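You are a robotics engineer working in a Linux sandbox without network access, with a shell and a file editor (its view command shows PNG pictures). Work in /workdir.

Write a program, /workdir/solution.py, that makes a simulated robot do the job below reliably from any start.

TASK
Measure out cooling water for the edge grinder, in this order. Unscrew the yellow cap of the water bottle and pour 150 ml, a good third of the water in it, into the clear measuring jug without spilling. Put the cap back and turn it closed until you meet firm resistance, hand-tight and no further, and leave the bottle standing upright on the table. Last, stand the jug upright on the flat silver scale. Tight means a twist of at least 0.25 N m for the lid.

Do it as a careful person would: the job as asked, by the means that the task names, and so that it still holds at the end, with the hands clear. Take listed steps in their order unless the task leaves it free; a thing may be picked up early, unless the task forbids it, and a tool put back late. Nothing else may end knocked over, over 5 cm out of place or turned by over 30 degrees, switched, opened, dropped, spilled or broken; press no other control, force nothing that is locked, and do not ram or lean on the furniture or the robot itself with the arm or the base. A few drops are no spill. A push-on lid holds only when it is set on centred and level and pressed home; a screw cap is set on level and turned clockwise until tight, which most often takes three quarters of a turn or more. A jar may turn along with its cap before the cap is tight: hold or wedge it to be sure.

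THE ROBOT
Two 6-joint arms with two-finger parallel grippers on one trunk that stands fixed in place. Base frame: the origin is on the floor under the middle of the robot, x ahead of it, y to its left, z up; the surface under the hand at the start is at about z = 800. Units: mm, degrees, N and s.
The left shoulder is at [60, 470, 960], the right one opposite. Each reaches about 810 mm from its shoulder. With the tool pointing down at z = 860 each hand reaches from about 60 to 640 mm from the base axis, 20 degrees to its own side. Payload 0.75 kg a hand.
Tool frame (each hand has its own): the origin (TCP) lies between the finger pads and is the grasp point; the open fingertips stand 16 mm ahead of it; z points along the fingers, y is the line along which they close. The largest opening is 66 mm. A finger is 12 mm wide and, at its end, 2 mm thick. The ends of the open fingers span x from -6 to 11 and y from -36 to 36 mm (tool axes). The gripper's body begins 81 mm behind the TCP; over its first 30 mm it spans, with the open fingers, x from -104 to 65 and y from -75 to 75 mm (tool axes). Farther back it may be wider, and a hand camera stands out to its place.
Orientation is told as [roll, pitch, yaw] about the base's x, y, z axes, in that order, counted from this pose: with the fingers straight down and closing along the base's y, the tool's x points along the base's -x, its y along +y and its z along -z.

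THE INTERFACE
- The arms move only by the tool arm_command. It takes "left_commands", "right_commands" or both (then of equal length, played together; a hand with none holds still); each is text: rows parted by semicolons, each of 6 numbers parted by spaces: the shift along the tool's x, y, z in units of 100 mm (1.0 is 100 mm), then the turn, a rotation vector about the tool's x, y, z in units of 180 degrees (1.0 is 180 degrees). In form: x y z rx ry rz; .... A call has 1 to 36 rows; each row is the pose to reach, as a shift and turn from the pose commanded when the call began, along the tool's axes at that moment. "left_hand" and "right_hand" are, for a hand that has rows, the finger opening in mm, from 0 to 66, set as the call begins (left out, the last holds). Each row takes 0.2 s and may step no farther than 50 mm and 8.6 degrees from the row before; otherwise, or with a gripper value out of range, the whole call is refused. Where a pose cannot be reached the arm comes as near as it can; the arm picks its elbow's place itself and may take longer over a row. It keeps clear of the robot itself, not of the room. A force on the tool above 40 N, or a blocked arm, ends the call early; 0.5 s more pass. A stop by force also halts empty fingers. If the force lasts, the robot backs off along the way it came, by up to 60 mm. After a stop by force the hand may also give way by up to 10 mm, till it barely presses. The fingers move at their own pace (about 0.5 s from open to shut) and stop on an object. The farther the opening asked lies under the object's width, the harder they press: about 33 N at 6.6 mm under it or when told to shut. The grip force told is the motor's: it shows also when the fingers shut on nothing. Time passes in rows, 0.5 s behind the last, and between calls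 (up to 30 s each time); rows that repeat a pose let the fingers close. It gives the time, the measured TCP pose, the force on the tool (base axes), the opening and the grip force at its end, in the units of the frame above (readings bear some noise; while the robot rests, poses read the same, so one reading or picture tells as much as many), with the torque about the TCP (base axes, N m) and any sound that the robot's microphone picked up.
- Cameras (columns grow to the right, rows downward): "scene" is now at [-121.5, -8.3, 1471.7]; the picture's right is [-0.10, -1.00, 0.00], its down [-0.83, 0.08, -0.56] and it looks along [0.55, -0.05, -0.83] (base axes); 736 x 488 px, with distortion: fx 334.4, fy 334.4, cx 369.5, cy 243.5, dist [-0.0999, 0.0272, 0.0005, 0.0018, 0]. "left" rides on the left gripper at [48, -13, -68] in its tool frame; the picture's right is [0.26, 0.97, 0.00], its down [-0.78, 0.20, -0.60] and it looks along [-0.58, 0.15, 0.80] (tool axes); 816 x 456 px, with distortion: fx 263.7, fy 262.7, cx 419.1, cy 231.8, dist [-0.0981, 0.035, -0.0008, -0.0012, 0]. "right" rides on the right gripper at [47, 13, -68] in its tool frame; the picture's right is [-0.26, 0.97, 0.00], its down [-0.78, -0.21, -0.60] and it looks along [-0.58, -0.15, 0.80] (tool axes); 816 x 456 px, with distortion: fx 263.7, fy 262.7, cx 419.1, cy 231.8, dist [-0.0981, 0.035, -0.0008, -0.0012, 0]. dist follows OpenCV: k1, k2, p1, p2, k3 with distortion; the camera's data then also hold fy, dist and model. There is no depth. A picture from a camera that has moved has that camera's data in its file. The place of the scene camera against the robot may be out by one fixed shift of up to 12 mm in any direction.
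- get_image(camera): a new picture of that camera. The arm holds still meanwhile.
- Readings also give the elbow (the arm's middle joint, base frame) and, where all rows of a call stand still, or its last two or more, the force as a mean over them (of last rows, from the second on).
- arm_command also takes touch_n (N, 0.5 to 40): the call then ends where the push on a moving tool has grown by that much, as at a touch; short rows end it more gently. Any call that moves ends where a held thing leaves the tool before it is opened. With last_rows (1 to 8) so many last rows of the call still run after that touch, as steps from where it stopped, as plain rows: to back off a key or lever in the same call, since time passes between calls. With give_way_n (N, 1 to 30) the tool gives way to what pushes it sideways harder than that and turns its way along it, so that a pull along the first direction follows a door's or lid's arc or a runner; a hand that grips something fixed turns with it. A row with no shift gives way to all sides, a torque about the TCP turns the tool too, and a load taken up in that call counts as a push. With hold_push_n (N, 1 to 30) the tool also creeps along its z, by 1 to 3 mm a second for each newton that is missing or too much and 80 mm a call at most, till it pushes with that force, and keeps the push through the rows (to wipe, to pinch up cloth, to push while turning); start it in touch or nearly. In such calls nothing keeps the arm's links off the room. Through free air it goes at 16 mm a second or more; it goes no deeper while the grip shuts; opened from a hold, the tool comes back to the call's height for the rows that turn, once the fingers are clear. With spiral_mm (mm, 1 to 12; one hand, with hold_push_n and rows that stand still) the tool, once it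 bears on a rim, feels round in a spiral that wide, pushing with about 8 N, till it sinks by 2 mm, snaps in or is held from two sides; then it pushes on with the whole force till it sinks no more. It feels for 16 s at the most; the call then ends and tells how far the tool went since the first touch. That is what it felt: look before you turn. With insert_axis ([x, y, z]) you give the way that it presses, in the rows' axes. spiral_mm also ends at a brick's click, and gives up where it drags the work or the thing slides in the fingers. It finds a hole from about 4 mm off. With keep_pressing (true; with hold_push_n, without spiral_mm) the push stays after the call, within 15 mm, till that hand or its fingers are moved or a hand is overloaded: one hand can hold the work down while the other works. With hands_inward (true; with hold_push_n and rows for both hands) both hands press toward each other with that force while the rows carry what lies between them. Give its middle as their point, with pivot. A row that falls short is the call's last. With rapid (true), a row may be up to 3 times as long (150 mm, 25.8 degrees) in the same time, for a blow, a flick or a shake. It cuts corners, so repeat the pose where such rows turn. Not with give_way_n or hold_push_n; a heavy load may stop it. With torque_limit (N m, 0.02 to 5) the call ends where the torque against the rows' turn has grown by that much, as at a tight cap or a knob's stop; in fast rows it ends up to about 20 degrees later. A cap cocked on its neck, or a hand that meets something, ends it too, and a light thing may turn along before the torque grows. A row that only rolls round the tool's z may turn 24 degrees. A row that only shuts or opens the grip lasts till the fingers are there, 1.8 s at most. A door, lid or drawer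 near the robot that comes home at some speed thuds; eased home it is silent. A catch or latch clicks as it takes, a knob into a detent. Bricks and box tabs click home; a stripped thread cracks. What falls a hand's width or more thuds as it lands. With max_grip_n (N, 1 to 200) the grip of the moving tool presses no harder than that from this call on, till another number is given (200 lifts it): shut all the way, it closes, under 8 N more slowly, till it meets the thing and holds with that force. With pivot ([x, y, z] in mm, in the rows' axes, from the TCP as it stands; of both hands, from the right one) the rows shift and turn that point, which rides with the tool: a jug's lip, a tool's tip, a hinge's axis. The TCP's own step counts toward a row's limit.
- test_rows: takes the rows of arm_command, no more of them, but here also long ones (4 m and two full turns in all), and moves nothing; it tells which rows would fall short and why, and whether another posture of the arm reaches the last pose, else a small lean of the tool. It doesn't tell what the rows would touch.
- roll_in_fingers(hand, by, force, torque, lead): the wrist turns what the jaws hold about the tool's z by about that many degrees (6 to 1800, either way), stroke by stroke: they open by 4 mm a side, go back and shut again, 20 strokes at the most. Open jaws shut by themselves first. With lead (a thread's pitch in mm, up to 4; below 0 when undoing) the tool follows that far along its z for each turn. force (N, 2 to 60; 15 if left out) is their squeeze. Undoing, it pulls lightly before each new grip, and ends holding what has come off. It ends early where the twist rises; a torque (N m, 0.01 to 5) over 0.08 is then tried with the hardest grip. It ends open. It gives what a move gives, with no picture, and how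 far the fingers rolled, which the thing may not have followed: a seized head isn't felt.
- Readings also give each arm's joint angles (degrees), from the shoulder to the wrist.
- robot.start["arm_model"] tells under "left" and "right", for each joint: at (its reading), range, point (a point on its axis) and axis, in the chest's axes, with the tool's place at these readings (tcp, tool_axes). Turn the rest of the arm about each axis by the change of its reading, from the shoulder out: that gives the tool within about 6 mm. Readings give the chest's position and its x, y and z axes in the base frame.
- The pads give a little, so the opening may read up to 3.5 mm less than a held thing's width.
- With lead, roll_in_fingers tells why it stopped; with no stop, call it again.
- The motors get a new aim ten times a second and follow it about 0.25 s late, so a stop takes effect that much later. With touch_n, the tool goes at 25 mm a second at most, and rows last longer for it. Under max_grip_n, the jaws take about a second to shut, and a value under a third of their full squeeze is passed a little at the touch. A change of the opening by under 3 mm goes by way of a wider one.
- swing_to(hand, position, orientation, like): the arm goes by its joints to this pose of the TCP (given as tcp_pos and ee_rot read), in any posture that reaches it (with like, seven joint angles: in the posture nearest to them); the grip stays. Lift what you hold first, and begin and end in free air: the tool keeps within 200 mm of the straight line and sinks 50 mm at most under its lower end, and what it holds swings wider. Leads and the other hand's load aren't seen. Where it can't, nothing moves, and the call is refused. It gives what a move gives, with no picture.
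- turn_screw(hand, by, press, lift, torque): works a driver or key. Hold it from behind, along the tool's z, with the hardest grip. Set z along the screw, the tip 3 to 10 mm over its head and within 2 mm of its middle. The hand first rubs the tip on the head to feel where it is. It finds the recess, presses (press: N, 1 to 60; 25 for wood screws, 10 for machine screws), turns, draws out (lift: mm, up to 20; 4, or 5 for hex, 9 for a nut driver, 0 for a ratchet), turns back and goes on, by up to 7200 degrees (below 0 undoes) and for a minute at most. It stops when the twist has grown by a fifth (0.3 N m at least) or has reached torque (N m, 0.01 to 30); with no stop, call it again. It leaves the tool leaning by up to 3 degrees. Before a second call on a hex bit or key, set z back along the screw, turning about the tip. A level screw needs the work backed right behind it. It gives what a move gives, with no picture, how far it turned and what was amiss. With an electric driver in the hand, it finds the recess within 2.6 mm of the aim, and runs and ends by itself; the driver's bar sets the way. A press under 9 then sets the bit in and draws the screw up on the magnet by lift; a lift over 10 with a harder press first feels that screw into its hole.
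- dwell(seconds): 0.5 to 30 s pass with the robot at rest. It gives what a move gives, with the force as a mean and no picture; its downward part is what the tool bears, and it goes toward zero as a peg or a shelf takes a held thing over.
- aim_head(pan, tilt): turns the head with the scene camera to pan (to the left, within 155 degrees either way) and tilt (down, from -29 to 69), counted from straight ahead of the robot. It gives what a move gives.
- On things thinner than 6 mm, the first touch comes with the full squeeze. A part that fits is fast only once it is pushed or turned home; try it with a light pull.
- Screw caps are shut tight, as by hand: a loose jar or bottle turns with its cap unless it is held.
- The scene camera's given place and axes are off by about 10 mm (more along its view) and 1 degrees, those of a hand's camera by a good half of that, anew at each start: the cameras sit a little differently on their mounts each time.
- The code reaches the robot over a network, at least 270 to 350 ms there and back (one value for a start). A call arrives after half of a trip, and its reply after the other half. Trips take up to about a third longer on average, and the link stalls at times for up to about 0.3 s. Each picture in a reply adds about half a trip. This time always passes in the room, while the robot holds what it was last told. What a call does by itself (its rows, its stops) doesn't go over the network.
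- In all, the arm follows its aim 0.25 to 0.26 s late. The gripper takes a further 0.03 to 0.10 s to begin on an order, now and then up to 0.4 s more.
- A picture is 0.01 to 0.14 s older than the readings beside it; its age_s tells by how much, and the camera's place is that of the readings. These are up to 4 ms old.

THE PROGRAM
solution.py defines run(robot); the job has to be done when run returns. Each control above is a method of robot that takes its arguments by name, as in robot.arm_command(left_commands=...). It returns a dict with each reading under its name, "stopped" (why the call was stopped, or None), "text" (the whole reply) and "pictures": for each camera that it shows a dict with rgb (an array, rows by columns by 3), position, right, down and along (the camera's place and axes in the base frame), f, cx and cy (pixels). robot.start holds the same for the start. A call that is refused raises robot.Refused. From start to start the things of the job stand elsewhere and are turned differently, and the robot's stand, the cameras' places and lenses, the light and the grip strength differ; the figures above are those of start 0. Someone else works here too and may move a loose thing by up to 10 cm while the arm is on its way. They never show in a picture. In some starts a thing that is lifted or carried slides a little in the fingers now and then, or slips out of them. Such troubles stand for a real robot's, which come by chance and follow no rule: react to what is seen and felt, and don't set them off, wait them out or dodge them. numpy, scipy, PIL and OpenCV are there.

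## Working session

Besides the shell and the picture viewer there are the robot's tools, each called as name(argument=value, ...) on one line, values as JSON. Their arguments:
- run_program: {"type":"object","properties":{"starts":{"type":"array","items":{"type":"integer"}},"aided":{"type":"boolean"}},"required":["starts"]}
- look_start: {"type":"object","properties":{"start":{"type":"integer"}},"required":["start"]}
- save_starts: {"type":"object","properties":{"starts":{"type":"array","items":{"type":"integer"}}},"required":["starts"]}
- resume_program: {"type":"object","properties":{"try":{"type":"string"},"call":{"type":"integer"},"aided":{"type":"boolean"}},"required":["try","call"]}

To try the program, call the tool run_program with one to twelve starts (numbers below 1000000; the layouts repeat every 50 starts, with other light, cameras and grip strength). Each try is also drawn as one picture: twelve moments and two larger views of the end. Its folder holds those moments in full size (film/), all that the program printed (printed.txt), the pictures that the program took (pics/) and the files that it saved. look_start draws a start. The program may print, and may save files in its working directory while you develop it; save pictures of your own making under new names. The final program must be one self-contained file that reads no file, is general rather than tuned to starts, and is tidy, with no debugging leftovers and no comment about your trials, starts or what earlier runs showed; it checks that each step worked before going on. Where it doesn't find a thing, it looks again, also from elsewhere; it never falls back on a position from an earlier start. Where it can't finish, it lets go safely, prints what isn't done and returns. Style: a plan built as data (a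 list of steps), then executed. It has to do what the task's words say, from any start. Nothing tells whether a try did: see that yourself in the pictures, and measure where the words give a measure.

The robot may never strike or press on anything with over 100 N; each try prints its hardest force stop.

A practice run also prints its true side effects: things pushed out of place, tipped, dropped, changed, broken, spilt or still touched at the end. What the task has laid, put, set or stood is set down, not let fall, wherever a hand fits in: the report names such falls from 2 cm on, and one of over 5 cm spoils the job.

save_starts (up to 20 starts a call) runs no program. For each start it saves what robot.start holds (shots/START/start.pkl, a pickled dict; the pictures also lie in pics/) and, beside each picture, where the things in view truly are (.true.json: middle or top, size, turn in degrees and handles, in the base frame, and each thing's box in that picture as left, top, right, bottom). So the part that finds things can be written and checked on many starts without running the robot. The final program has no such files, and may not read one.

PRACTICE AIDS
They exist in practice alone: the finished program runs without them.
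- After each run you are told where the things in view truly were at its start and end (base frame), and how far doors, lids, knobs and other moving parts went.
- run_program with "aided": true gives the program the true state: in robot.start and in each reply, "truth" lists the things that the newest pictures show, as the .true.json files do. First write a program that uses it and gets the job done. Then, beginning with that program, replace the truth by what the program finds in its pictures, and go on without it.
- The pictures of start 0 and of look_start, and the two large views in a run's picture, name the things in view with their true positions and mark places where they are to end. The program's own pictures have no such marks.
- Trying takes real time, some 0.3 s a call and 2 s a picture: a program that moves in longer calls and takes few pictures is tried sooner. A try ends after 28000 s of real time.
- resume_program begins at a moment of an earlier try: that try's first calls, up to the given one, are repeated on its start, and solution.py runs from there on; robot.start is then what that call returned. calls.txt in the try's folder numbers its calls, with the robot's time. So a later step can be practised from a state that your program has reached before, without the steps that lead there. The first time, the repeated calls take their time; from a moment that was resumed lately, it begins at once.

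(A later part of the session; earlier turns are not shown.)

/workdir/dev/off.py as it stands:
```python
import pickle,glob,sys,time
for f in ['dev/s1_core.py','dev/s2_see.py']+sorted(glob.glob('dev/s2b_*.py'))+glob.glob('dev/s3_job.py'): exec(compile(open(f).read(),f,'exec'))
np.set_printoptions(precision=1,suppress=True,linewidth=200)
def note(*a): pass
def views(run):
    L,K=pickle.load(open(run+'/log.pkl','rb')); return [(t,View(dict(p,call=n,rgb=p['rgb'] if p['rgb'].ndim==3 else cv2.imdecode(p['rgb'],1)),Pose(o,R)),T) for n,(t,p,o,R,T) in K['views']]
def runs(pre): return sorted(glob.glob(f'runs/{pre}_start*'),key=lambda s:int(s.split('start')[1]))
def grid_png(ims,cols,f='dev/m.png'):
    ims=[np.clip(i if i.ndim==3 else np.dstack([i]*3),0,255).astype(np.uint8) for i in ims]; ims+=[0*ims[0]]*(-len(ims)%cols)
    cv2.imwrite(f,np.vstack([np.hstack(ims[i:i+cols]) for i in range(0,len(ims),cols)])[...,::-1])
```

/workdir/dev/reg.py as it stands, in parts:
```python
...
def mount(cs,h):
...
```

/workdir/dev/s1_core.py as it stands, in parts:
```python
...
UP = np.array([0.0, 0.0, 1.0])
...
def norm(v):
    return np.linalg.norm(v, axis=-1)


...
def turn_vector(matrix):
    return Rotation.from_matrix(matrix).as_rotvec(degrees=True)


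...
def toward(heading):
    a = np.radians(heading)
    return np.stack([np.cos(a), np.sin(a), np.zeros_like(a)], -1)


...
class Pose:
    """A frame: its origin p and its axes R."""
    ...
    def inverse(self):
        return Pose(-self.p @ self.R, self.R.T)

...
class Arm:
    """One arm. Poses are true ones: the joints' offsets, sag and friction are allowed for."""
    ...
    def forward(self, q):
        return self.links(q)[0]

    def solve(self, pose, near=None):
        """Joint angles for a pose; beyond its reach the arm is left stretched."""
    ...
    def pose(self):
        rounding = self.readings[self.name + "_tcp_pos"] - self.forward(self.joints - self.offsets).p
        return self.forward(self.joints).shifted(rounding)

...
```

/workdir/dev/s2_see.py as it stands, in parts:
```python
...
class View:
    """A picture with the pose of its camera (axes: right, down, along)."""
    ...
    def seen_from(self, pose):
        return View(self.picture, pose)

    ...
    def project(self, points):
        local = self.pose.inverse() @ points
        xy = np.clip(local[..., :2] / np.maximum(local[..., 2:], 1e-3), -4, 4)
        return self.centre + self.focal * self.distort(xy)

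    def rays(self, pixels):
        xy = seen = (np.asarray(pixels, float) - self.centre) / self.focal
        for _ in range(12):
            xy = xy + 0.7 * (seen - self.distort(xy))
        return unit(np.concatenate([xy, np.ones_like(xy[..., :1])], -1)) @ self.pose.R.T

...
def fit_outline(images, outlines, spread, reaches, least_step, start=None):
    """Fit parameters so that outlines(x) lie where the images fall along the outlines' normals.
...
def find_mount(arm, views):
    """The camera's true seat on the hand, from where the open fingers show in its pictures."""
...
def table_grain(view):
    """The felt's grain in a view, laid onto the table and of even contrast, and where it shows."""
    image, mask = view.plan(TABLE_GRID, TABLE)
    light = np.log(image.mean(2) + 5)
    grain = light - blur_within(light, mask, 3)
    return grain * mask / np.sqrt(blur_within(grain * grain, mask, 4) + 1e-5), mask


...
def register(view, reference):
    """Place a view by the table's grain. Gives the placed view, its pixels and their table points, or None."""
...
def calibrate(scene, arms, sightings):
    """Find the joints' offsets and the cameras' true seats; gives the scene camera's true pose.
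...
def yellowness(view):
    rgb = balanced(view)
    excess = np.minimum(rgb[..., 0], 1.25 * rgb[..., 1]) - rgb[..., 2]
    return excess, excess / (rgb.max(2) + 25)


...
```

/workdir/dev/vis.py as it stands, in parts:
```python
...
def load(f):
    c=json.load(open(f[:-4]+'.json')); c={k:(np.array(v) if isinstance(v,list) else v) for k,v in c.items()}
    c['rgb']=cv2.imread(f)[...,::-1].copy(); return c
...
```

View /workdir/runs/011_start0/film.png

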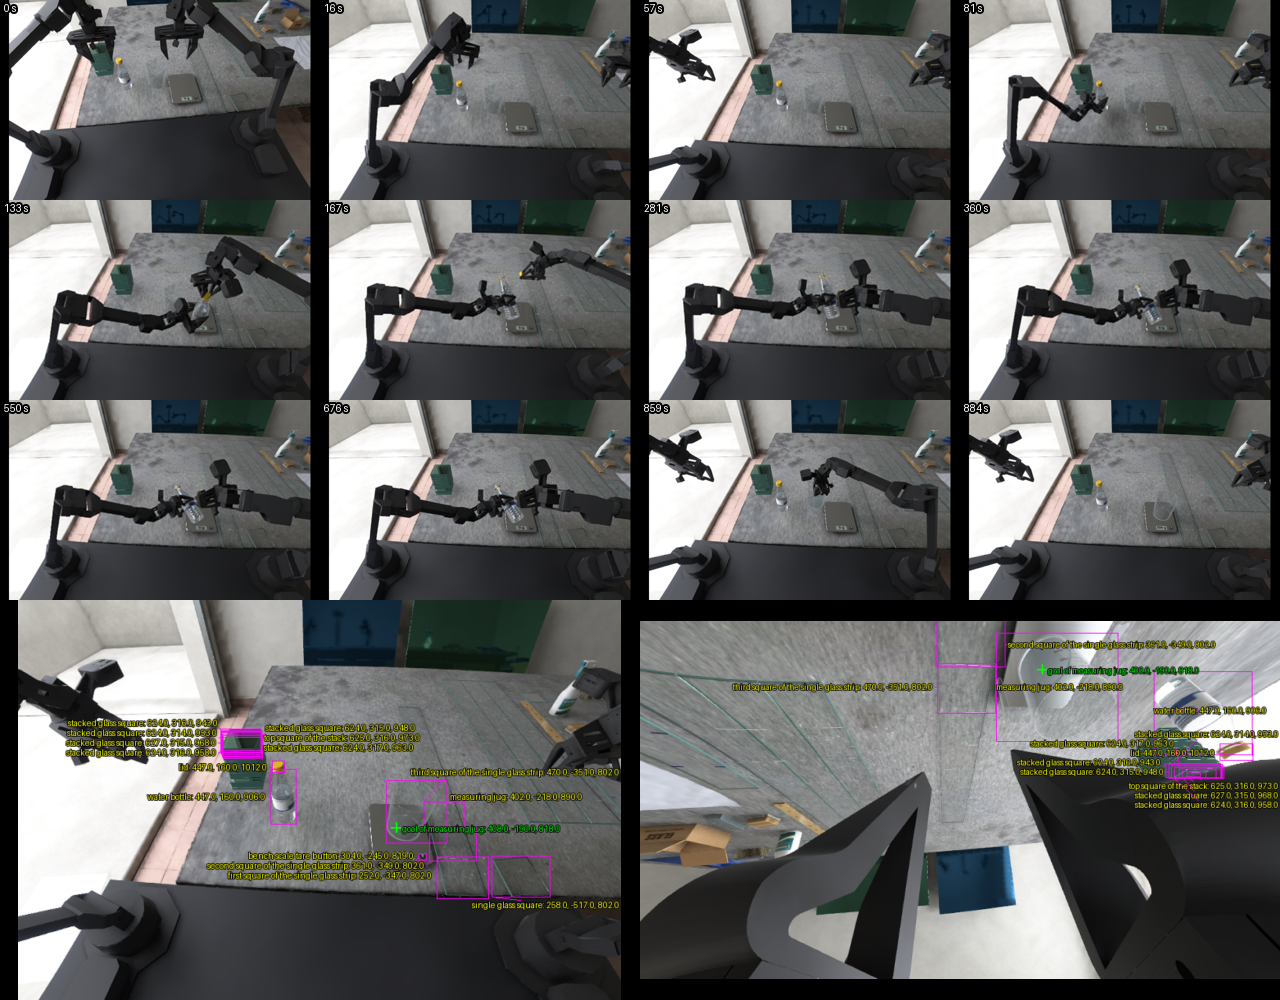

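```bash
cd /workdir; cat runs/011_start0/pics/005_scene.json | head -c 900; echo; cat dev/t13.py | head -40; cat > dev/t17.py <<'E'
exec(open('dev/off.py').read())
import json
from PIL import Image
def note(*a): print(*a)
def pic(f):
    j=json.load(open(f+'.json')); j['rgb']=np.array(Image.open(f+'.png').convert('RGB')); return j
run='runs/011_start0'
L,K=pickle.load(open(run+'/log.pkl','rb'))
V=views(run)[:8]
for t,v,_ in V: print(t,v.picture['call'],v.picture.get('age_s'),L[v.picture['call']-2]['state'][t+'_joint angles'],L[v.picture['call']-1]['state'][t+'_joint angles'], np.array(v.picture['position'])-v.pose.p)
print(L[5]['text'])
E
python3 dev/t17.py
```

```text
{"position": [-109.1, 5.3, 1486.4], "right": [0.0534, -0.9986, 0.0], "down": [-0.7308, -0.0391, -0.6815], "along": [0.6805, 0.0364, -0.7319], "f": 334.4, "cx": 369.5, "cy": 243.5, "fy": 334.4, "dist": [-0.0999, 0.0272, 0.0005, 0.0018, 0], "model": "radial", "age_s": 0.093}
exec(open('dev/off.py').read())
from multiprocessing import Pool
D=pickle.load(open('dev/cal010.pkl','rb')); rd=pickle.load(open('runs/010_start1/log.pkl','rb'))[0][0]['state']; arms={n:Arm(None,rd,n) for n in('left','right')}
def fit(a):
    (r,S,M,s0),opt=a; e=1e-4
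    per=[1.5,.5,.7,3,3,3]+[opt.get('mp',.3)]*3+[opt.get('mr',.15)]*3+[opt.get('f',e)]+[opt.get('sh',e)]*3
    spread=np.array([6,6,8,.8,.8,.8,opt.get('fs',e),opt.get('tz',e)]+per*2+[opt.get('flex',e)]*4)
    def mis(x):
        eye=Pose(*s0).nudged(x[:6]); res=[]
        for n,q,ray,sr,_ in S:
            y=x[8+16*(n=='right'):][:16]; A=arms[n]; q=q+y[:6]
            if 'flex' in opt: q=q+np.r_[0,x[-4:],0]*A.softness(q)[0]
            cam=(A.forward(q)@Pose(*M[n]).nudged(y[6:12],FINGERTIP)).shifted(y[13:16]); d=(sr*[1,1,1+x[6]])@eye.R.T; P=eye.p+d*(TABLE+x[7]-eye.p[2])/d[:,2:]
            res.append(250*(unit(cam.inverse()@P)-unit(ray*[1,1,1+y[12]])).ravel())
        return np.concatenate(res)
    x=least_squares(lambda x:np.r_[mis(x)/.3,x/spread],np.zeros(len(spread)),x_scale=spread).x
    return mis(x).std(),x
if __name__=='__main__':
  for opt in[{},{'mp':5,'mr':1},{'mr':1},{'f':.02},{'fs':.02},{'tz':10},{'sh':5},{'flex':1}]:
    R=Pool(4).map(fit,[(d,opt) for d in D]); print(opt,[round(float(r[0]),2) for r in R])
left 7 0.106 [13.4, -5.6, 0.0, 79.9, 22.7, 88.8, -30.2] [13.4, -5.6, 0.0, 79.9, 22.7, 88.8, -30.2] [ 1.2  0.3 -0.5]
left 9 0.114 [51.4, 33.7, 0.0, 21.2, -17.8, 119.8, 36.1] [51.4, 33.7, 0.0, 21.2, -17.8, 119.8, 36.1] [ 1.7 -0.2 -1.1]
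left 11 0.093 [72.3, -9.5, 0.0, 95.6, -25.3, 62.3, -0.7] [72.3, -9.5, 0.0, 95.6, -25.3, 62.3, -0.7] [ 0.8  0.5 -0.5]
left 13 0.115 [45.1, 2.1, 0.0, 76.4, 0.0, 111.4, 0.2] [45.1, 2.1, 0.0, 76.4, 0.0, 111.4, 0.2] [ 1.4  0.4 -0.5]
right 16 0.093 [13.7, -5.8, 0.0, 79.8, 22.4, 88.8, -30.0] [13.7, -5.8, 0.0, 79.8, 22.4, 88.8, -30.0] [-0.5  1.1  0.6]
right 18 0.115 [51.4, 33.3, 0.0, 21.7, -17.6, 119.5, 36.2] [51.4, 33.3, 0.0, 21.7, -17.6, 119.5, 36.2] [ 0.7  2.4 -2.9]
right 20 0.093 [72.3, -9.3, 0.0, 95.9, -25.5, 62.1, -0.6] [72.3, -9.3, 0.0, 95.9, -25.5, 62.1, -0.6] [-0.6  0.9  0.2]
right 22 0.105 [45.0, 2.1, 0.0, 76.6, -0.1, 111.3, -0.1] [45.0, 2.1, 0.0, 76.6, -0.1, 111.3, -0.1] [-0.4  1.3  0.1]
clock: 10.9
left_tcp_pos: [404.7, 308.7, 1169.6]
left_ee_rot: [-11.3, -26.0, -43.9]
left_contact_force: [6.4, -1.0, 5.3]
left_moment: [0.01, 0.3, -0.16]
left_gripper_width: 66.0
left_finger_force: 0.1
left_joint angles: [13.4, -5.6, 0.0, 79.9, 22.7, 88.8, -30.2]
left_elbow: [89.0, 463.0, 1263.9]
right_tcp_pos: [302.0, -479.9, 1158.6]
right_ee_rot: [0.1, 0.4, 0.0]
right_contact_force: [6.3, -0.3, 4.3]
right_moment: [0.06, 0.24, 0.02]
right_gripper_width: 66.0
right_finger_force: 0.1
right_joint angles: [-2.4, -18.9, 0.0, 90.4, 0.1, 108.9, -2.4]
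right_elbow: [19.1, -467.9, 1263.0]
left joints allow a turn about the tool's z of: [140.0, -200.0]
chest position: [0.1, -0.1, 960.1]
chest axes: [[1.0, 0.0, 0.0], [0.0, 1.0, 0.0], [0.0, 0.0, 1.0]]
head pan, tilt: [3.1, 47.0]
```

```bash
cd /workdir; cat > dev/t17.py <<'E'
exec(open('dev/off.py').read())
import json
from PIL import Image
def note(*a): print(*a)
def pic(f):
    j=json.load(open(f+'.json')); j['rgb']=np.array(Image.open(f+'.png').convert('RGB')); return j
run='runs/011_start0'
L,K=pickle.load(open(run+'/log.pkl','rb'))
V=views(run)[:8]
a,b=pic(run+'/pics/005_scene'),pic(run+'/pics/006_scene')
scene=View(dict(a,rgb=(a['rgb']/2+b['rgb']/2))); grain=table_grain(scene)
rd=dict(L[0]['state']); arms=[Arm(None,rd,n) for n in('left','right')]
S=[]
for arm in arms:
    vs=[v for t,v,_ in V if t==arm.name]
    arm.mount=find_mount(arm,vs); print(arm.mount.p)
    for v in vs:
        rd.update(L[v.picture['call']-1]['state']); q=arm.solve(arm.pose,arm.joints)
        print(q-arm.joints)
        pl=register(v.seen_from(arm.forward(q)@arm.mount),grain)
        if pl:
            w,px,pts=pl; d=w.pose.p-(arm.forward(q)@arm.mount).p
            print(arm.name,len(px),d,turn_vector(w.pose.R@(arm.forward(q)@arm.mount).R.T),norm(w.project(pts)-px).mean(),np.ptp(pts,axis=0))
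            some=np.linspace(0,len(px)-1,40).astype(int); S.append((arm,q,w.rays(px[some])@w.pose.R,scene.project(pts[some])))
import copy
for k in range(-1,len(S)):
    A=[copy.copy(a) for a in arms]
    calibrate(scene,A,[(A[arms.index(s[0])],)+s[1:] for i,s in enumerate(S) if i!=k])
E
python3 dev/t17.py
```

```text
[ 45.2 -15.7 -68.2]
[-0.   0.  -0.1  0.   0.   0. ]
left 231 [ -2.8 -11.3   1.3] [-1.5 -2.2  0.7] 0.26842308291617384 [650.6 756.6   0. ]
[-0.   0.1 -0.1 -0.   0.  -0.1]
left 155 [  0.1 -12.8  -0. ] [-1.9 -1.3 -1.1] 0.2663234676851317 [505.4 864.5   0. ]
[ 0.   0.   0.1 -0.  -0.1  0.1]
left 232 [ -3.1 -15.   -1.3] [-1.7 -0.4 -1.1] 0.16863165809627664 [686.2 648.7   0. ]
[-0.  -0.   0.1 -0.  -0.1 -0. ]
left 286 [ -2.8 -13.   -2.3] [-2.3 -0.9 -0.1] 0.25171523766867476 [685.  900.7   0. ]
[ 46.3  12.  -68.6]
[-0.   0.   0.1  0.  -0.1 -0.1]
right 286 [  7.7 -12.4   8.9] [-1.1  3.5 -3.2] 0.25756090674659987 [685.6 865.5   0. ]
[-0.  -0.4  0.8  0.1 -0.4  0.1]
right 203 [ 8.9 -7.6 -1.2] [-1.3  0.3 -4.8] 0.2059542864794247 [576.3 648.7   0. ]
[ 0. -0.  0. -0.  0.  0.]
right 197 [  5.6 -13.6   3.5] [ 0.2  1.4 -3.8] 0.17667601724516735 [684.6 648.9   0. ]
[-0. -0. -0. -0.  0. -0.]
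right 229 [  7.3 -11.8   6.2] [-2.8 -0.  -4.1] 0.20864808100301394 [685.4 864.9   0. ]
calib [ 2.6 12.5 -5.   0.4  0.2 -0.8] [ 0.3 -0.5  0.9  0.8 -2.4 -0.7 -0.1  0.1  0.5  0.1  0.  -0. ] [-0.3  1.4 -1.4 -0.8  2.3  4.6  0.7 -0.  -0.4  0.1 -0.4  0. ] rms 1.9314413819818315
calib [ 1.6 13.3 -4.4  0.4  0.1 -0.9] [ 0.3 -0.6  1.   0.6 -2.6 -0.8  0.2 -0.1 -0.1  0.2  0.1  0. ] [-0.3  1.3 -1.3 -0.8  2.2  4.6  0.6  0.1 -0.5  0.1 -0.4  0. ] rms 2.0790529106405122
calib [ 2.9 13.1 -5.5  0.4  0.1 -0.8] [ 0.2 -0.4  0.8  0.8 -2.3 -0.8 -0.4  0.2  0.4  0.1 -0.2 -0. ] [-0.3  1.4 -1.4 -0.8  2.3  4.6  0.6  0.1 -0.4  0.1 -0.4  0. ] rms 2.0496973563521816
calib [ 1.5 12.5 -4.3  0.4  0.1 -0.7] [ 0.1 -0.7  1.1  0.9 -2.4 -0.7  0.1 -0.1  0.3  0.   0.1  0. ] [-0.2  1.4 -1.3 -0.8  2.3  4.6  0.6 -0.  -0.4  0.1 -0.4  0. ] rms 2.013747064055816
calib [ 2.4 14.2 -3.7  0.4  0.1 -1. ] [ 0.  -0.4  0.7  0.8 -2.4 -1.1 -0.  -0.3 -0.1  0.3 -0.1  0. ] [-0.4  1.3 -1.3 -0.8  2.2  4.6  0.5  0.1 -0.5  0.1 -0.4  0. ] rms 2.259953617392823
calib [ 4.9 12.8 -6.6  0.4  0.2 -0.7] [ 0.2 -0.3  0.7  0.8 -2.3 -0.7 -0.   0.1  0.6  0.1 -0.  -0. ] [-0.4  1.8 -1.6 -0.6  2.2  4.4  0.6 -0.3 -0.2  0.1 -0.4  0. ] rms 1.7375422818037478
calib [ 1.1 10.7 -3.5  0.4  0.2 -0.9] [ 0.5 -0.4  0.7  0.8 -2.4 -0.7 -0.3 -0.2  0.5  0.1  0.1  0. ] [-0.3  0.2  0.  -0.9  1.6  4.7  0.3  0.2 -0.3  0.   0.1  0. ] rms 0.683887740179382
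calib [ 2.7 12.1 -4.8  0.4  0.2 -0.8] [ 0.3 -0.5  0.8  0.8 -2.4 -0.7 -0.1 -0.   0.5  0.1  0.   0. ] [-0.2  1.4 -1.4 -0.8  2.3  4.7  0.4  0.1 -0.2  0.2 -0.4  0. ] rms 1.8176398505148594
calib [ 3.  11.1 -4.8  0.4  0.2 -0.7] [ 0.2 -0.4  0.8  0.8 -2.4 -0.7 -0.2 -0.1  0.5  0.1  0.   0. ] [-0.3  1.2 -1.1 -0.8  2.1  4.5 -0.2 -0.1  0.2  0.1 -0.3  0. ] rms 1.6441079496527802
```

```bash
cd /workdir; cat > dev/t18.py <<'E'
exec(open('dev/off.py').read())
V=views('runs/011_start0')
print([(t[0],v.picture['call']) for t,v,_ in V])
ims=[cv2.resize(v.rgb[0:260,270:570],None,fx=2,fy=2,interpolation=cv2.INTER_CUBIC) for t,v,_ in V if v.picture['call'] in (41,43,56,116,118,123,125,149)]
grid_png(ims[:6],3)
E
python3 dev/t18.py
```

```text
[('l', 7), ('l', 9), ('l', 11), ('l', 13), ('r', 16), ('r', 18), ('r', 20), ('r', 22), ('l', 27), ('l', 29), ('l', 34), ('l', 38), ('r', 41), ('r', 43), ('r', 50), ('r', 56), ('r', 62), ('r', 64), ('r', 66), ('r', 76), ('l', 77), ('r', 80), ('l', 81), ('r', 84), ('l', 85), ('r', 95), ('l', 96), ('r', 99), ('l', 100), ('l', 113), ('r', 116), ('r', 118), ('r', 123), ('r', 125), ('r', 149), ('l', 156), ('l', 158), ('r', 164), ('r', 166), ('r', 168), ('r', 172), ('r', 174), ('r', 176), ('r', 179), ('r', 181), ('r', 183)]
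```

View /workdir/dev/m.png

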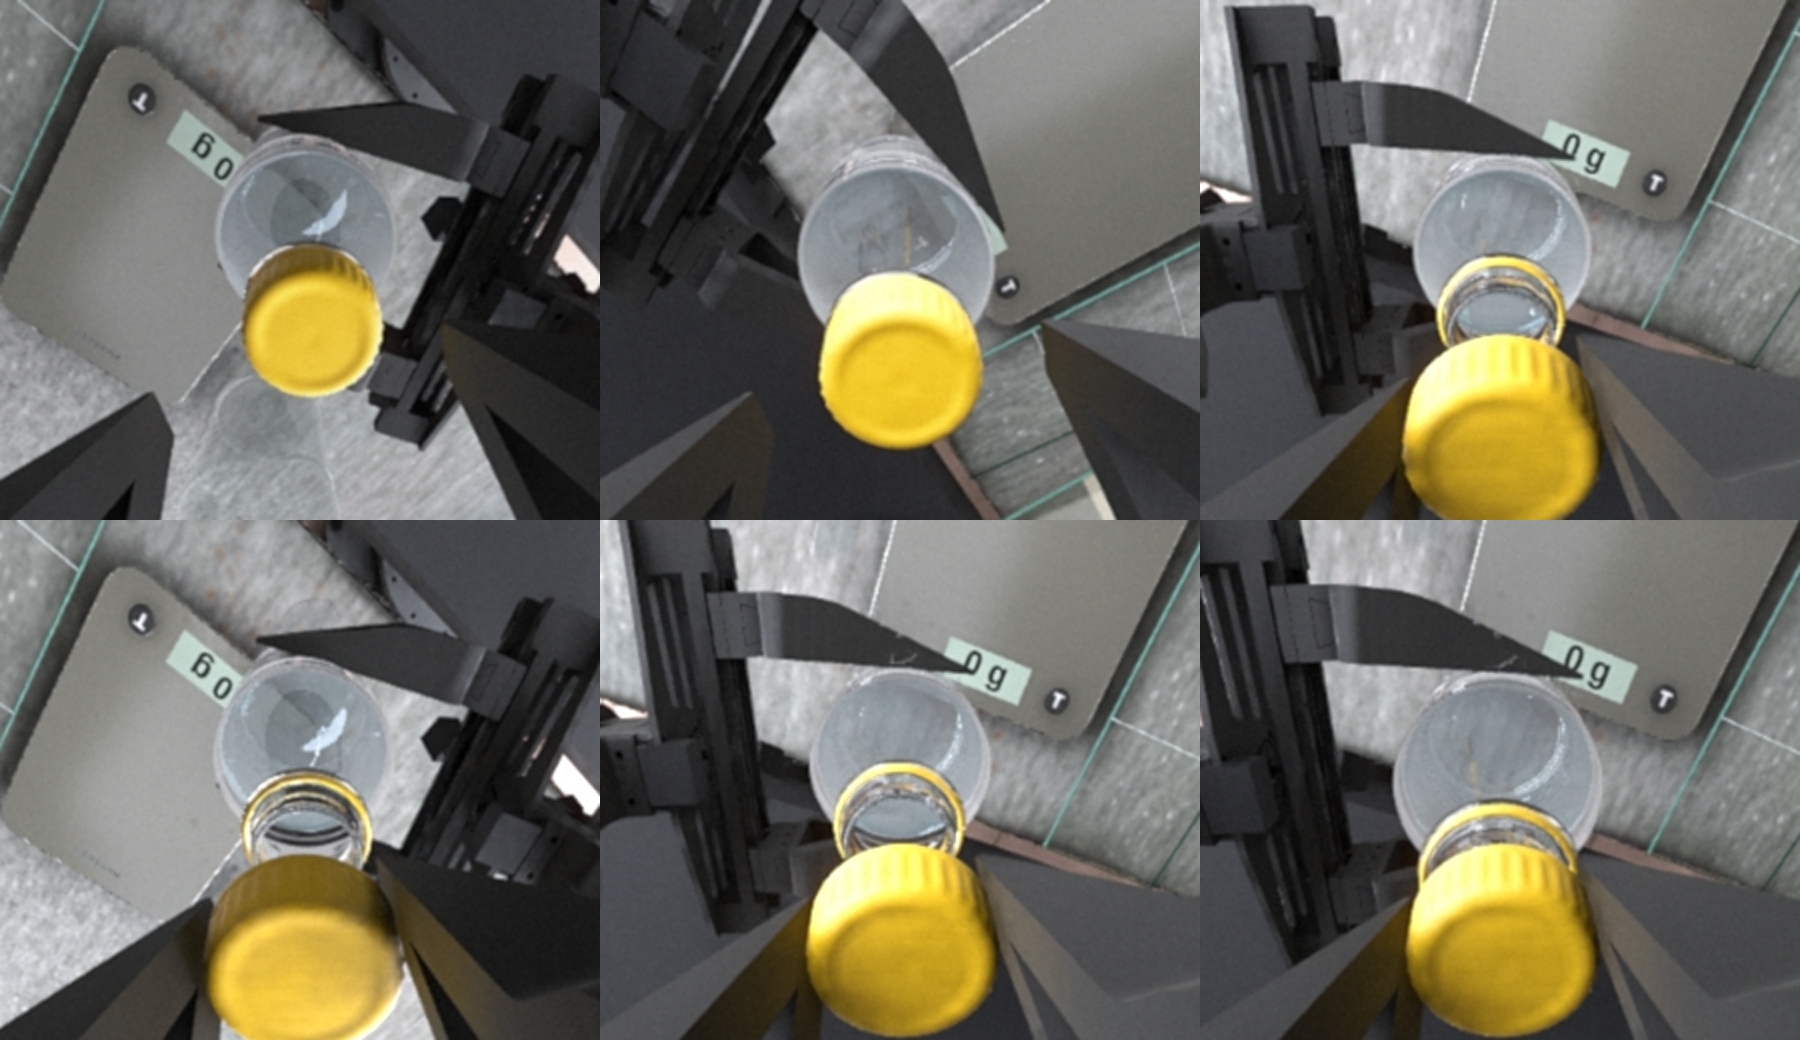

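```bash
cd /workdir; cat > dev/t19.py <<'E'
exec(open('dev/off.py').read())
V=views('runs/011_start0')
print(V[12][2]['lid'],V[12][2]['water bottle'],V[12][2]['measuring jug'])
ims=[cv2.resize(v.rgb[0:330,220:620],None,fx=2,fy=2,interpolation=cv2.INTER_CUBIC) for t,v,_ in V if v.picture['call'] in (27,29,38,100)]
grid_png(ims[:6],2)
E
python3 dev/t19.py
```

```text
{'name': 'lid', 'centre': [269.0, -141.0, 1106.0], 'size': [32.0, 32.0, 13.0], 'yaw': -22.0, 'tilt': 0, 'foot_top_z': [1100.0, 1113.0]} {'name': 'water bottle', 'centre': [269.0, -141.0, 1003.0], 'size': [64.0, 64.0, 213.0], 'yaw': -22.0, 'tilt': 0, 'foot_top_z': [896.0, 1110.0]} {'name': 'measuring jug', 'centre': [475.0, -30.0, 872.0], 'size': [173.0, 120.0, 145.0], 'yaw': 0.0, 'tilt': 0, 'foot_top_z': [800.0, 945.0], 'handles': [[555.0, -30.0, 880.0]]}
```

View /workdir/dev/m.png

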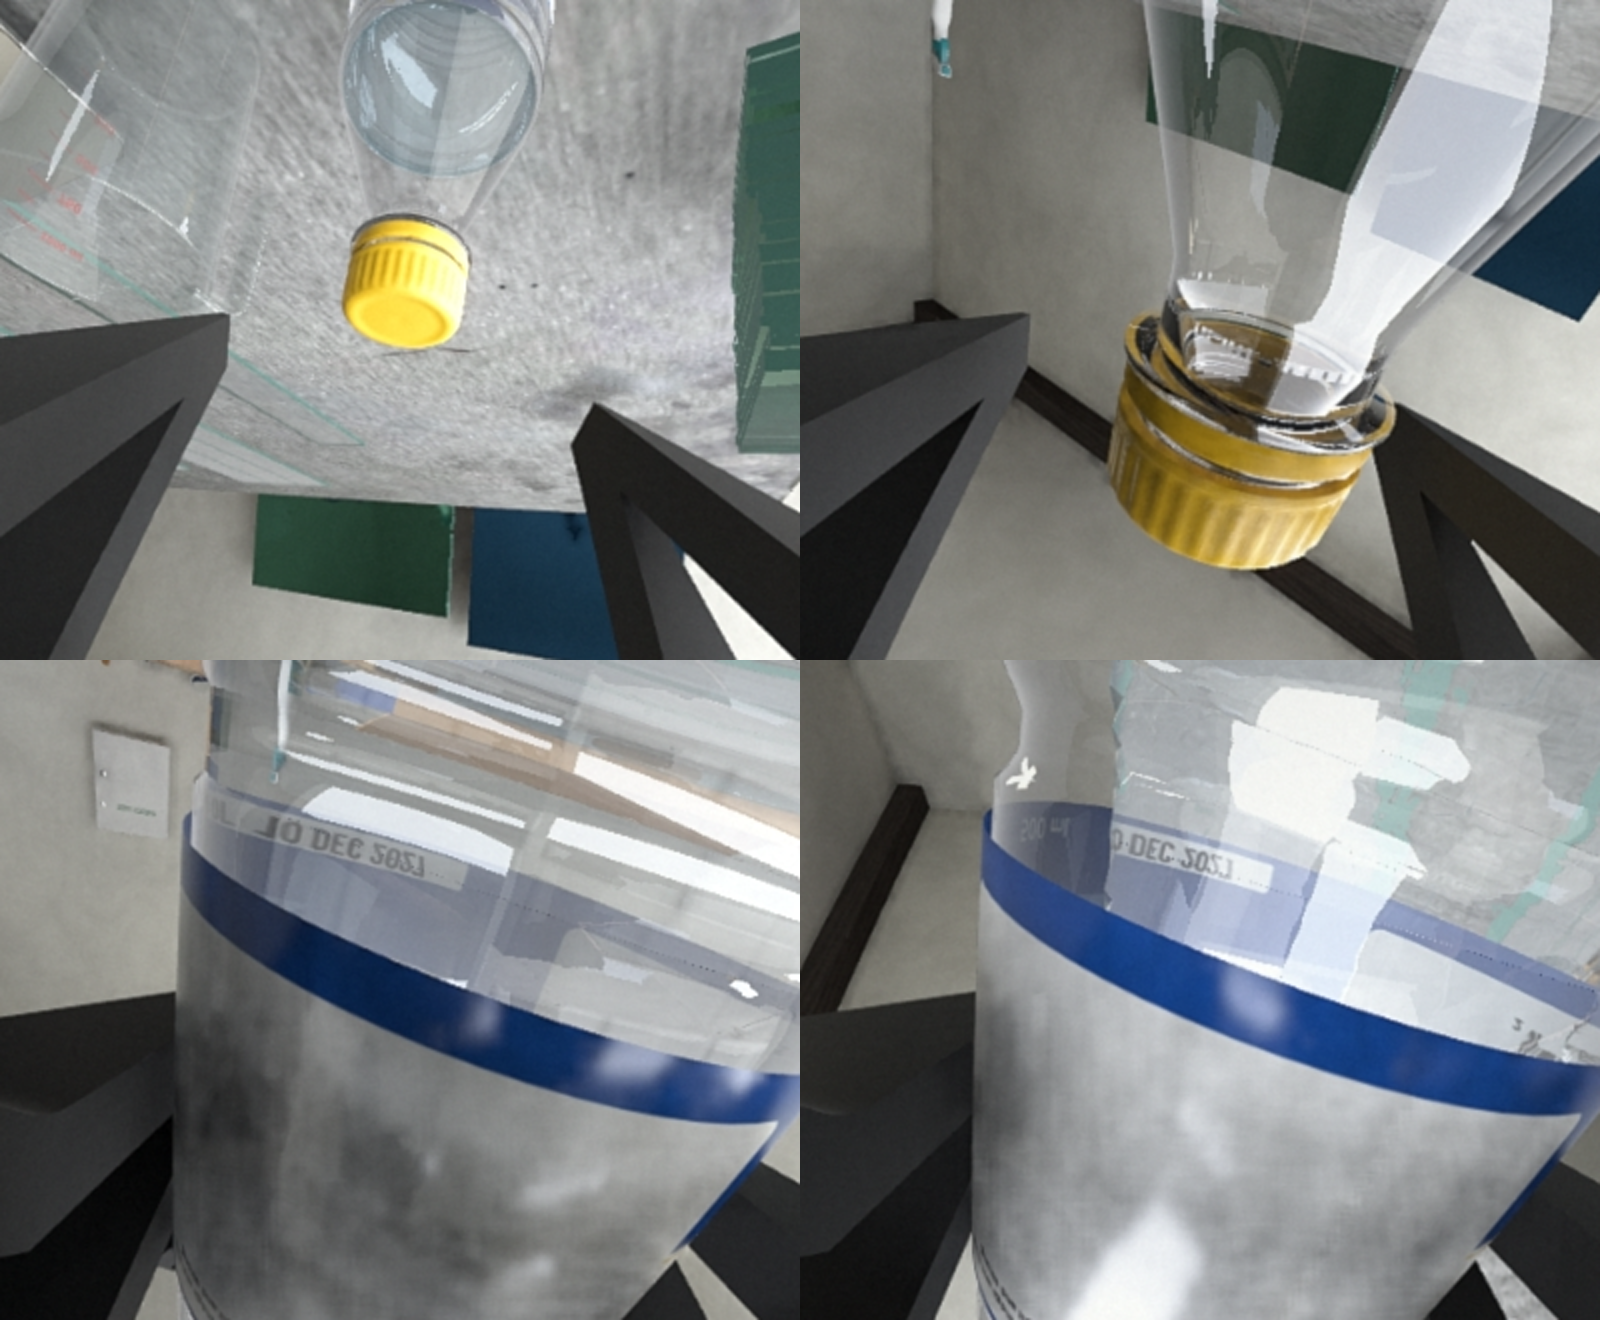

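```bash
cd /workdir; cat > dev/t20.py <<'E'
exec(open('dev/off.py').read())
import json
from PIL import Image
def note(*a): print(*a)
def pic(f):
    j=json.load(open(f+'.json')); j['rgb']=np.array(Image.open(f+'.png').convert('RGB')); return j
run='runs/011_start0'
L,K=pickle.load(open(run+'/log.pkl','rb'))
V=views(run); st=pickle.load(open('shots/0/start.pkl','rb'))
a,b=pic(run+'/pics/005_scene'),pic(run+'/pics/006_scene')
scene=View(dict(a,rgb=(a['rgb']/2+b['rgb']/2))); grain=table_grain(scene)
rd=dict(st); arms=[Arm(None,rd,n) for n in('left','right')]; A=dict(zip(('left','right'),arms))
RM={a.name:a.pose.inverse()@View(st['pictures'][a.name]).pose for a in arms}
def Q(t,v):
    rd.update(L[v.picture['call']-1]['state']); return A[t].solve(View(v.picture).pose@RM[t].inverse(),A[t].joints)
for t,v,_ in V:
    q=Q(t,v); d=A[t].forward(q); print(t[0],v.picture['call'],d.p-A[t].pose.p,end='; ')
S=[]
for arm in arms:
    vs=[v for t,v,_ in V[:8] if t==arm.name]
    arm.mount=find_mount(arm,vs)
    for v in vs:
        q=Q(arm.name,v)
        w,px,pts=register(v.seen_from(arm.forward(q)@arm.mount),grain)
        some=np.linspace(0,len(px)-1,40).astype(int); S.append((arm,q,w.rays(px[some])@w.pose.R,scene.project(pts[some])))
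eye=calibrate(scene,arms,S)
out=[]
for t,v,T in V:
    tool=A[t].forward(Q(t,v)+A[t].offsets); c=tool@A[t].mount; l=A['left'].pose
    out.append((t,dict(v.picture,tool=(tool.p,tool.R),left=(l.p,l.R)),c.p,c.R,T))
pickle.dump(out,open('dev/v011.pkl','wb'))
E
python3 dev/t20.py
```

```text
l 7 [-0.2  1.1 -0.7]; l 9 [ 0.2 -0.6 -1. ]; l 11 [ 0.1  1.9 -1.2]; l 13 [-0.   1.1  0.1]; r 16 [ 0.2  0.3 -0.1]; r 18 [ 0.4  0.8 -3.3]; r 20 [0.5 0.5 0.3]; r 22 [ 0.2  0.4 -0.2]; l 27 [-0.2  1.2 -1.1]; l 29 [ 0.3  0.4 -2.3]; l 34 [ 0.3  0.7 -2.3]; l 38 [ 0.3  1.1 -2. ]; r 41 [0.6 0.5 0.1]; r 43 [-1.7  0.6  0.1]; r 50 [-1.3  1.3 -0.2]; r 56 [-0.9  1.9 -0.2]; r 62 [0.5 0.6 0. ]; r 64 [0.4 0.4 0.2]; r 66 [-0.   0.5  0.2]; r 76 [ 0.2  0.1 -0.2]; l 77 [-1.   0.5 -0.9]; r 80 [ 0.2  0.1 -0.3]; l 81 [-0.3  0.2 -1.1]; r 84 [ 0.2  0.1 -0.3]; l 85 [-0.5  0.5 -0.7]; r 95 [ 0.2  0.1 -0.3]; l 96 [-0.4  0.7 -0.5]; r 99 [ 0.2  0.1 -0.3]; l 100 [-0.4  0.3 -0.2]; l 113 [ 0.6  0.8 -2.1]; r 116 [ 0.4  0.3 -0. ]; r 118 [-1.1  1.8  0.2]; r 123 [-0.9  2.1  0.2]; r 125 [-0.9  1.9 -0.4]; r 149 [-1.4  1.2  0.1]; l 156 [ 0.1  0.5 -2.3]; l 158 [ 0.   0.5 -2.3]; r 164 [ 0.6  0.8 -0.1]; r 166 [ 0.2  0.2 -0.1]; r 168 [ 0.3  0.4 -0.1]; r 172 [0.9 1.1 0.2]; r 174 [0.8 1.3 0.3]; r 176 [0.5 1.2 0.1]; r 179 [ 0.5  0.4 -0. ]; r 181 [0.4 0.2 0.2]; r 183 [0.5 0.5 0.2]; calib [ 2.2 12.2 -4.7  0.4  0.2 -1.1] [ 0.6 -0.1  0.3  0.8 -2.2 -0.7 -0.7  0.4  0.5  0.1 -0.2 -0. ] [-0.5  0.3 -0.1 -0.8  1.7  4.7 -0.   0.3  0.  -0.  -0.1 -0. ] rms 1.1938530474187747
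```

```bash
cd /workdir; python3 - <<'E'
s=open('dev/t20.py').read()
s=s.replace("return A[t].solve(View(v.picture).pose@RM[t].inverse(),A[t].joints)","return A[t].solve(A[t].pose,A[t].joints)-A[t].offsets").replace("print(t[0],v.picture['call'],d.p-A[t].pose.p,end='; ')","print(t[0],v.picture['call'],A[t].forward(A[t].joints).p-A[t].pose.p,end='; ')").replace("calibrate(scene,arms,S)","calibrate(scene,arms,S[:5]+S[6:])")
open('dev/t20.py','w').write(s)
E
python3 dev/t20.py
cat > dev/t21.py <<'E'
exec(open('dev/off.py').read())
V={p['call']:(View(p,Pose(o,R)),T) for t,p,o,R,T in pickle.load(open('dev/v011.pkl','rb'))}
DIRS=toward(np.arange(0,360,7.5))[:,:2]; CIR=toward(np.arange(0,360,2.))
def hull(view,pose,profile):
    px=view.project(pose@np.vstack([CIR*r+z*UP for r,z in profile]))
    return px[(px@DIRS.T).argmax(0)],DIRS
def draw(v,o,box,s=4):
    im=cv2.resize(v.rgb[box[1]:box[3],box[0]:box[2]],None,fx=s,fy=s,interpolation=cv2.INTER_CUBIC)
    for p in o: cv2.circle(im,tuple(int(round(c)) for c in (p-box[:2]+.5)*s-.5),1,(255,0,0),-1)
    return im
np.set_printoptions(precision=2)
for c in (41,43,50,56,116,118,123,125,149): print(c,V[c][1]['lid']['centre'],V[c][1]['lid']['tilt'],V[c][1]['water bottle']['centre'],V[c][0].picture['tool'][0],V[c][0].picture['left'][0],V[c][0].picture['tool'][1][:,2]*57.3)
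# closed cap: views 27 (table), 41, 43 (in hand)
def lp(c): return V[c][0].picture['left'][0]
def prof(x): return [(15+x[0],197.5+x[1]),(16+x[2],203.5),(16+x[2]+x[5],212),(14+x[3],215.5+x[4])]
def out(x): return [hull(V[27][0],Pose(np.array([448,159,800])+x[6:9]),prof(x))]+[hull(V[c][0],Pose(np.array([269,-141,896.5])+lp(c)-lp(41)+x[9:12]),prof(x)) for c in(41,43)]
x,sh=fit_outline([yellowness(V[c][0])[0] for c in(27,41,43)],out,np.array([2,2,1,2,.3,1,3,3,.2,3,3,.5]),(8,4,2,2),10); print(prof(x),x,sh)
ims=[draw(V[c][0],o[0],np.r_[o[0].mean(0)-60,o[0].mean(0)+60].astype(int)) for c,o in zip((27,41,43),out(x))]
b=x[9:12]
def prof2(x): return [(15+x[0],197.5+x[1]),(15+x[2],201.5+x[3])]
cs=(56,116,118)
def out2(x):
    o=[hull(V[c][0],Pose(np.array([269,-141,896.5])+lp(c)-lp(41)+b+x[4:7]),prof2(x)) for c in cs]; k=DIRS[:,1]<.15
    return [(p[k],n[k]) for p,n in o]
x,sh=fit_outline([yellowness(V[c][0])[0] for c in cs],out2,np.array([2,2,2,1,2,2,.3]),(8,4,2,2),10); print(prof2(x),x,sh)
ims+=[draw(V[c][0],o[0],np.r_[o[0].mean(0)-60,o[0].mean(0)+60].astype(int)) for c,o in zip(cs,out2(x))]
grid_png(ims,3)
E
python3 dev/t21.py
```

```text
l 7 [-0.  -0.  -0.2]; l 9 [-0.3 -0.2 -0. ]; l 11 [-0.   0.2  0.5]; l 13 [-0.1  0.   0.5]; r 16 [-0.2  0.2  0.5]; r 18 [-0.2  0.4  0.4]; r 20 [ 0.1  0.2 -0. ]; r 22 [-0.   0.1 -0.2]; l 27 [0.4 0.1 0. ]; l 29 [0.2 0.1 0.2]; l 34 [-0.1 -0.1  0.1]; l 38 [-0.3  0.3  0.4]; r 41 [ 0.2 -0.2  0. ]; r 43 [-0.2  0.3  0.3]; r 50 [ 0.1  0.1 -0.1]; r 56 [0.1 0.3 0.2]; r 62 [ 0.1 -0.3  0.4]; r 64 [ 0.2 -0.2  0.4]; r 66 [0.2 0.2 0.1]; r 76 [-0.3 -0.  -0.6]; l 77 [-0.3  0.2  0. ]; r 80 [-0.3 -0.  -0.7]; l 81 [-0.4 -0.2  0.3]; r 84 [-0.3 -0.  -0.7]; l 85 [-0.  -0.1 -0.1]; r 95 [-0.3 -0.3 -0. ]; l 96 [-0.4  0.2 -0.2]; r 99 [-0.3 -0.3 -0. ]; l 100 [ 0.  -0.1 -0.2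]; l 113 [ 0.3 -0.1 -0.3]; r 116 [-0.1  0.1 -0.2]; r 118 [-0.3  0.2  0. ]; r 123 [-0.   0.2  0.7]; r 125 [ 0.3 -0.2 -0.2]; r 149 [-0.2 -0.1  0.3]; l 156 [0.4 0.2 0.3]; l 158 [ 0.1  0.4 -0.6]; r 164 [-0.1  0.2 -0.2]; r 166 [-0.2 -0.1 -0.3]; r 168 [-0.   0.  -0.2]; r 172 [-0.1 -0.3 -0.2]; r 174 [ 0.6 -0.5  0.3]; r 176 [-0.  -0.1  0.2]; r 179 [ 0.  -0.2 -0.2]; r 181 [-0.2  0.1 -0.3]; r 183 [-0.3  0.2  0.3]; calib [ 1.1 10.7 -3.5  0.4  0.2 -0.9] [ 0.5 -0.4  0.7  0.8 -2.4 -0.7 -0.3 -0.2  0.5  0.1  0.1  0. ] [-0.3  0.2  0.  -0.9  1.6  4.7  0.3  0.2 -0.3  0.   0.1  0. ] rms 0.683887740179382
41 [269.0, -141.0, 1106.0] 0 [269.0, -141.0, 1003.0] [ 268.89 -144.25 1151.14] [ 271.58 -154.    997.67] [  0.57   0.59 -57.29]
43 [269.0, -141.0, 1107.0] 0 [269.0, -141.0, 1004.0] [ 265.98 -143.73 1132.42] [ 271.47 -153.88  998.87] [  1.54   0.7  -57.27]
50 [269.0, -141.0, 1109.0] 0 [269.0, -141.0, 1005.0] [ 266.28 -143.23 1109.96] [ 271.56 -154.18 1000.16] [  1.43   0.3  -57.28]
56 [268.0, -140.0, 1157.0] 2 [269.0, -141.0, 1006.0] [ 265.67 -142.1  1158.46] [ 271.04 -154.07 1001.06] [  1.51   0.37 -57.28]
116 [271.0, -142.0, 1154.0] 0 [269.0, -140.0, 1006.0] [ 268.4  -143.83 1155.53] [ 271.57 -153.73 1000.55] [  0.49   0.65 -57.29]
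118 [268.0, -142.0, 1152.0] 4 [270.0, -140.0, 1007.0] [ 266.14 -143.91 1157.04] [ 271.97 -153.93 1001.85] [  1.12   0.61 -57.29]
123 [269.0, -141.0, 1124.0] 3 [270.0, -141.0, 1008.0] [ 267.14 -143.34 1128.72] [ 272.06 -153.7  1002.74] [  0.44  -0.15 -57.3 ]
125 [268.0, -143.0, 1119.0] 4 [269.0, -141.0, 1006.0] [ 265.76 -144.77 1123.95] [ 271.67 -153.54 1001.24] [  1.41   1.37 -57.27]
149 [268.0, -142.0, 1110.0] 1 [269.0, -140.0, 1005.0] [ 265.86 -144.1  1114.96] [ 271.86 -153.86  999.85] [  0.82   0.44 -57.29]
[(np.float64(15.72832709352146), np.float64(195.90210988664538)), (np.float64(16.01720184670799), 203.5), (np.float64(15.402011710043574), 212), (np.float64(13.850256464378381), np.float64(215.33297034198094))] [ 0.73 -1.6   0.02 -0.15 -0.17 -0.62  2.62 -5.18 -0.06 -2.21 -1.82 -0.05] 0.8611111111111112
[(np.float64(15.0), np.float64(197.5)), (np.float64(16.106625749985195), np.float64(200.64103517659314))] [ 0.    0.    1.11 -0.86  1.5   0.5  -0.05] 0.7037037037037037
```

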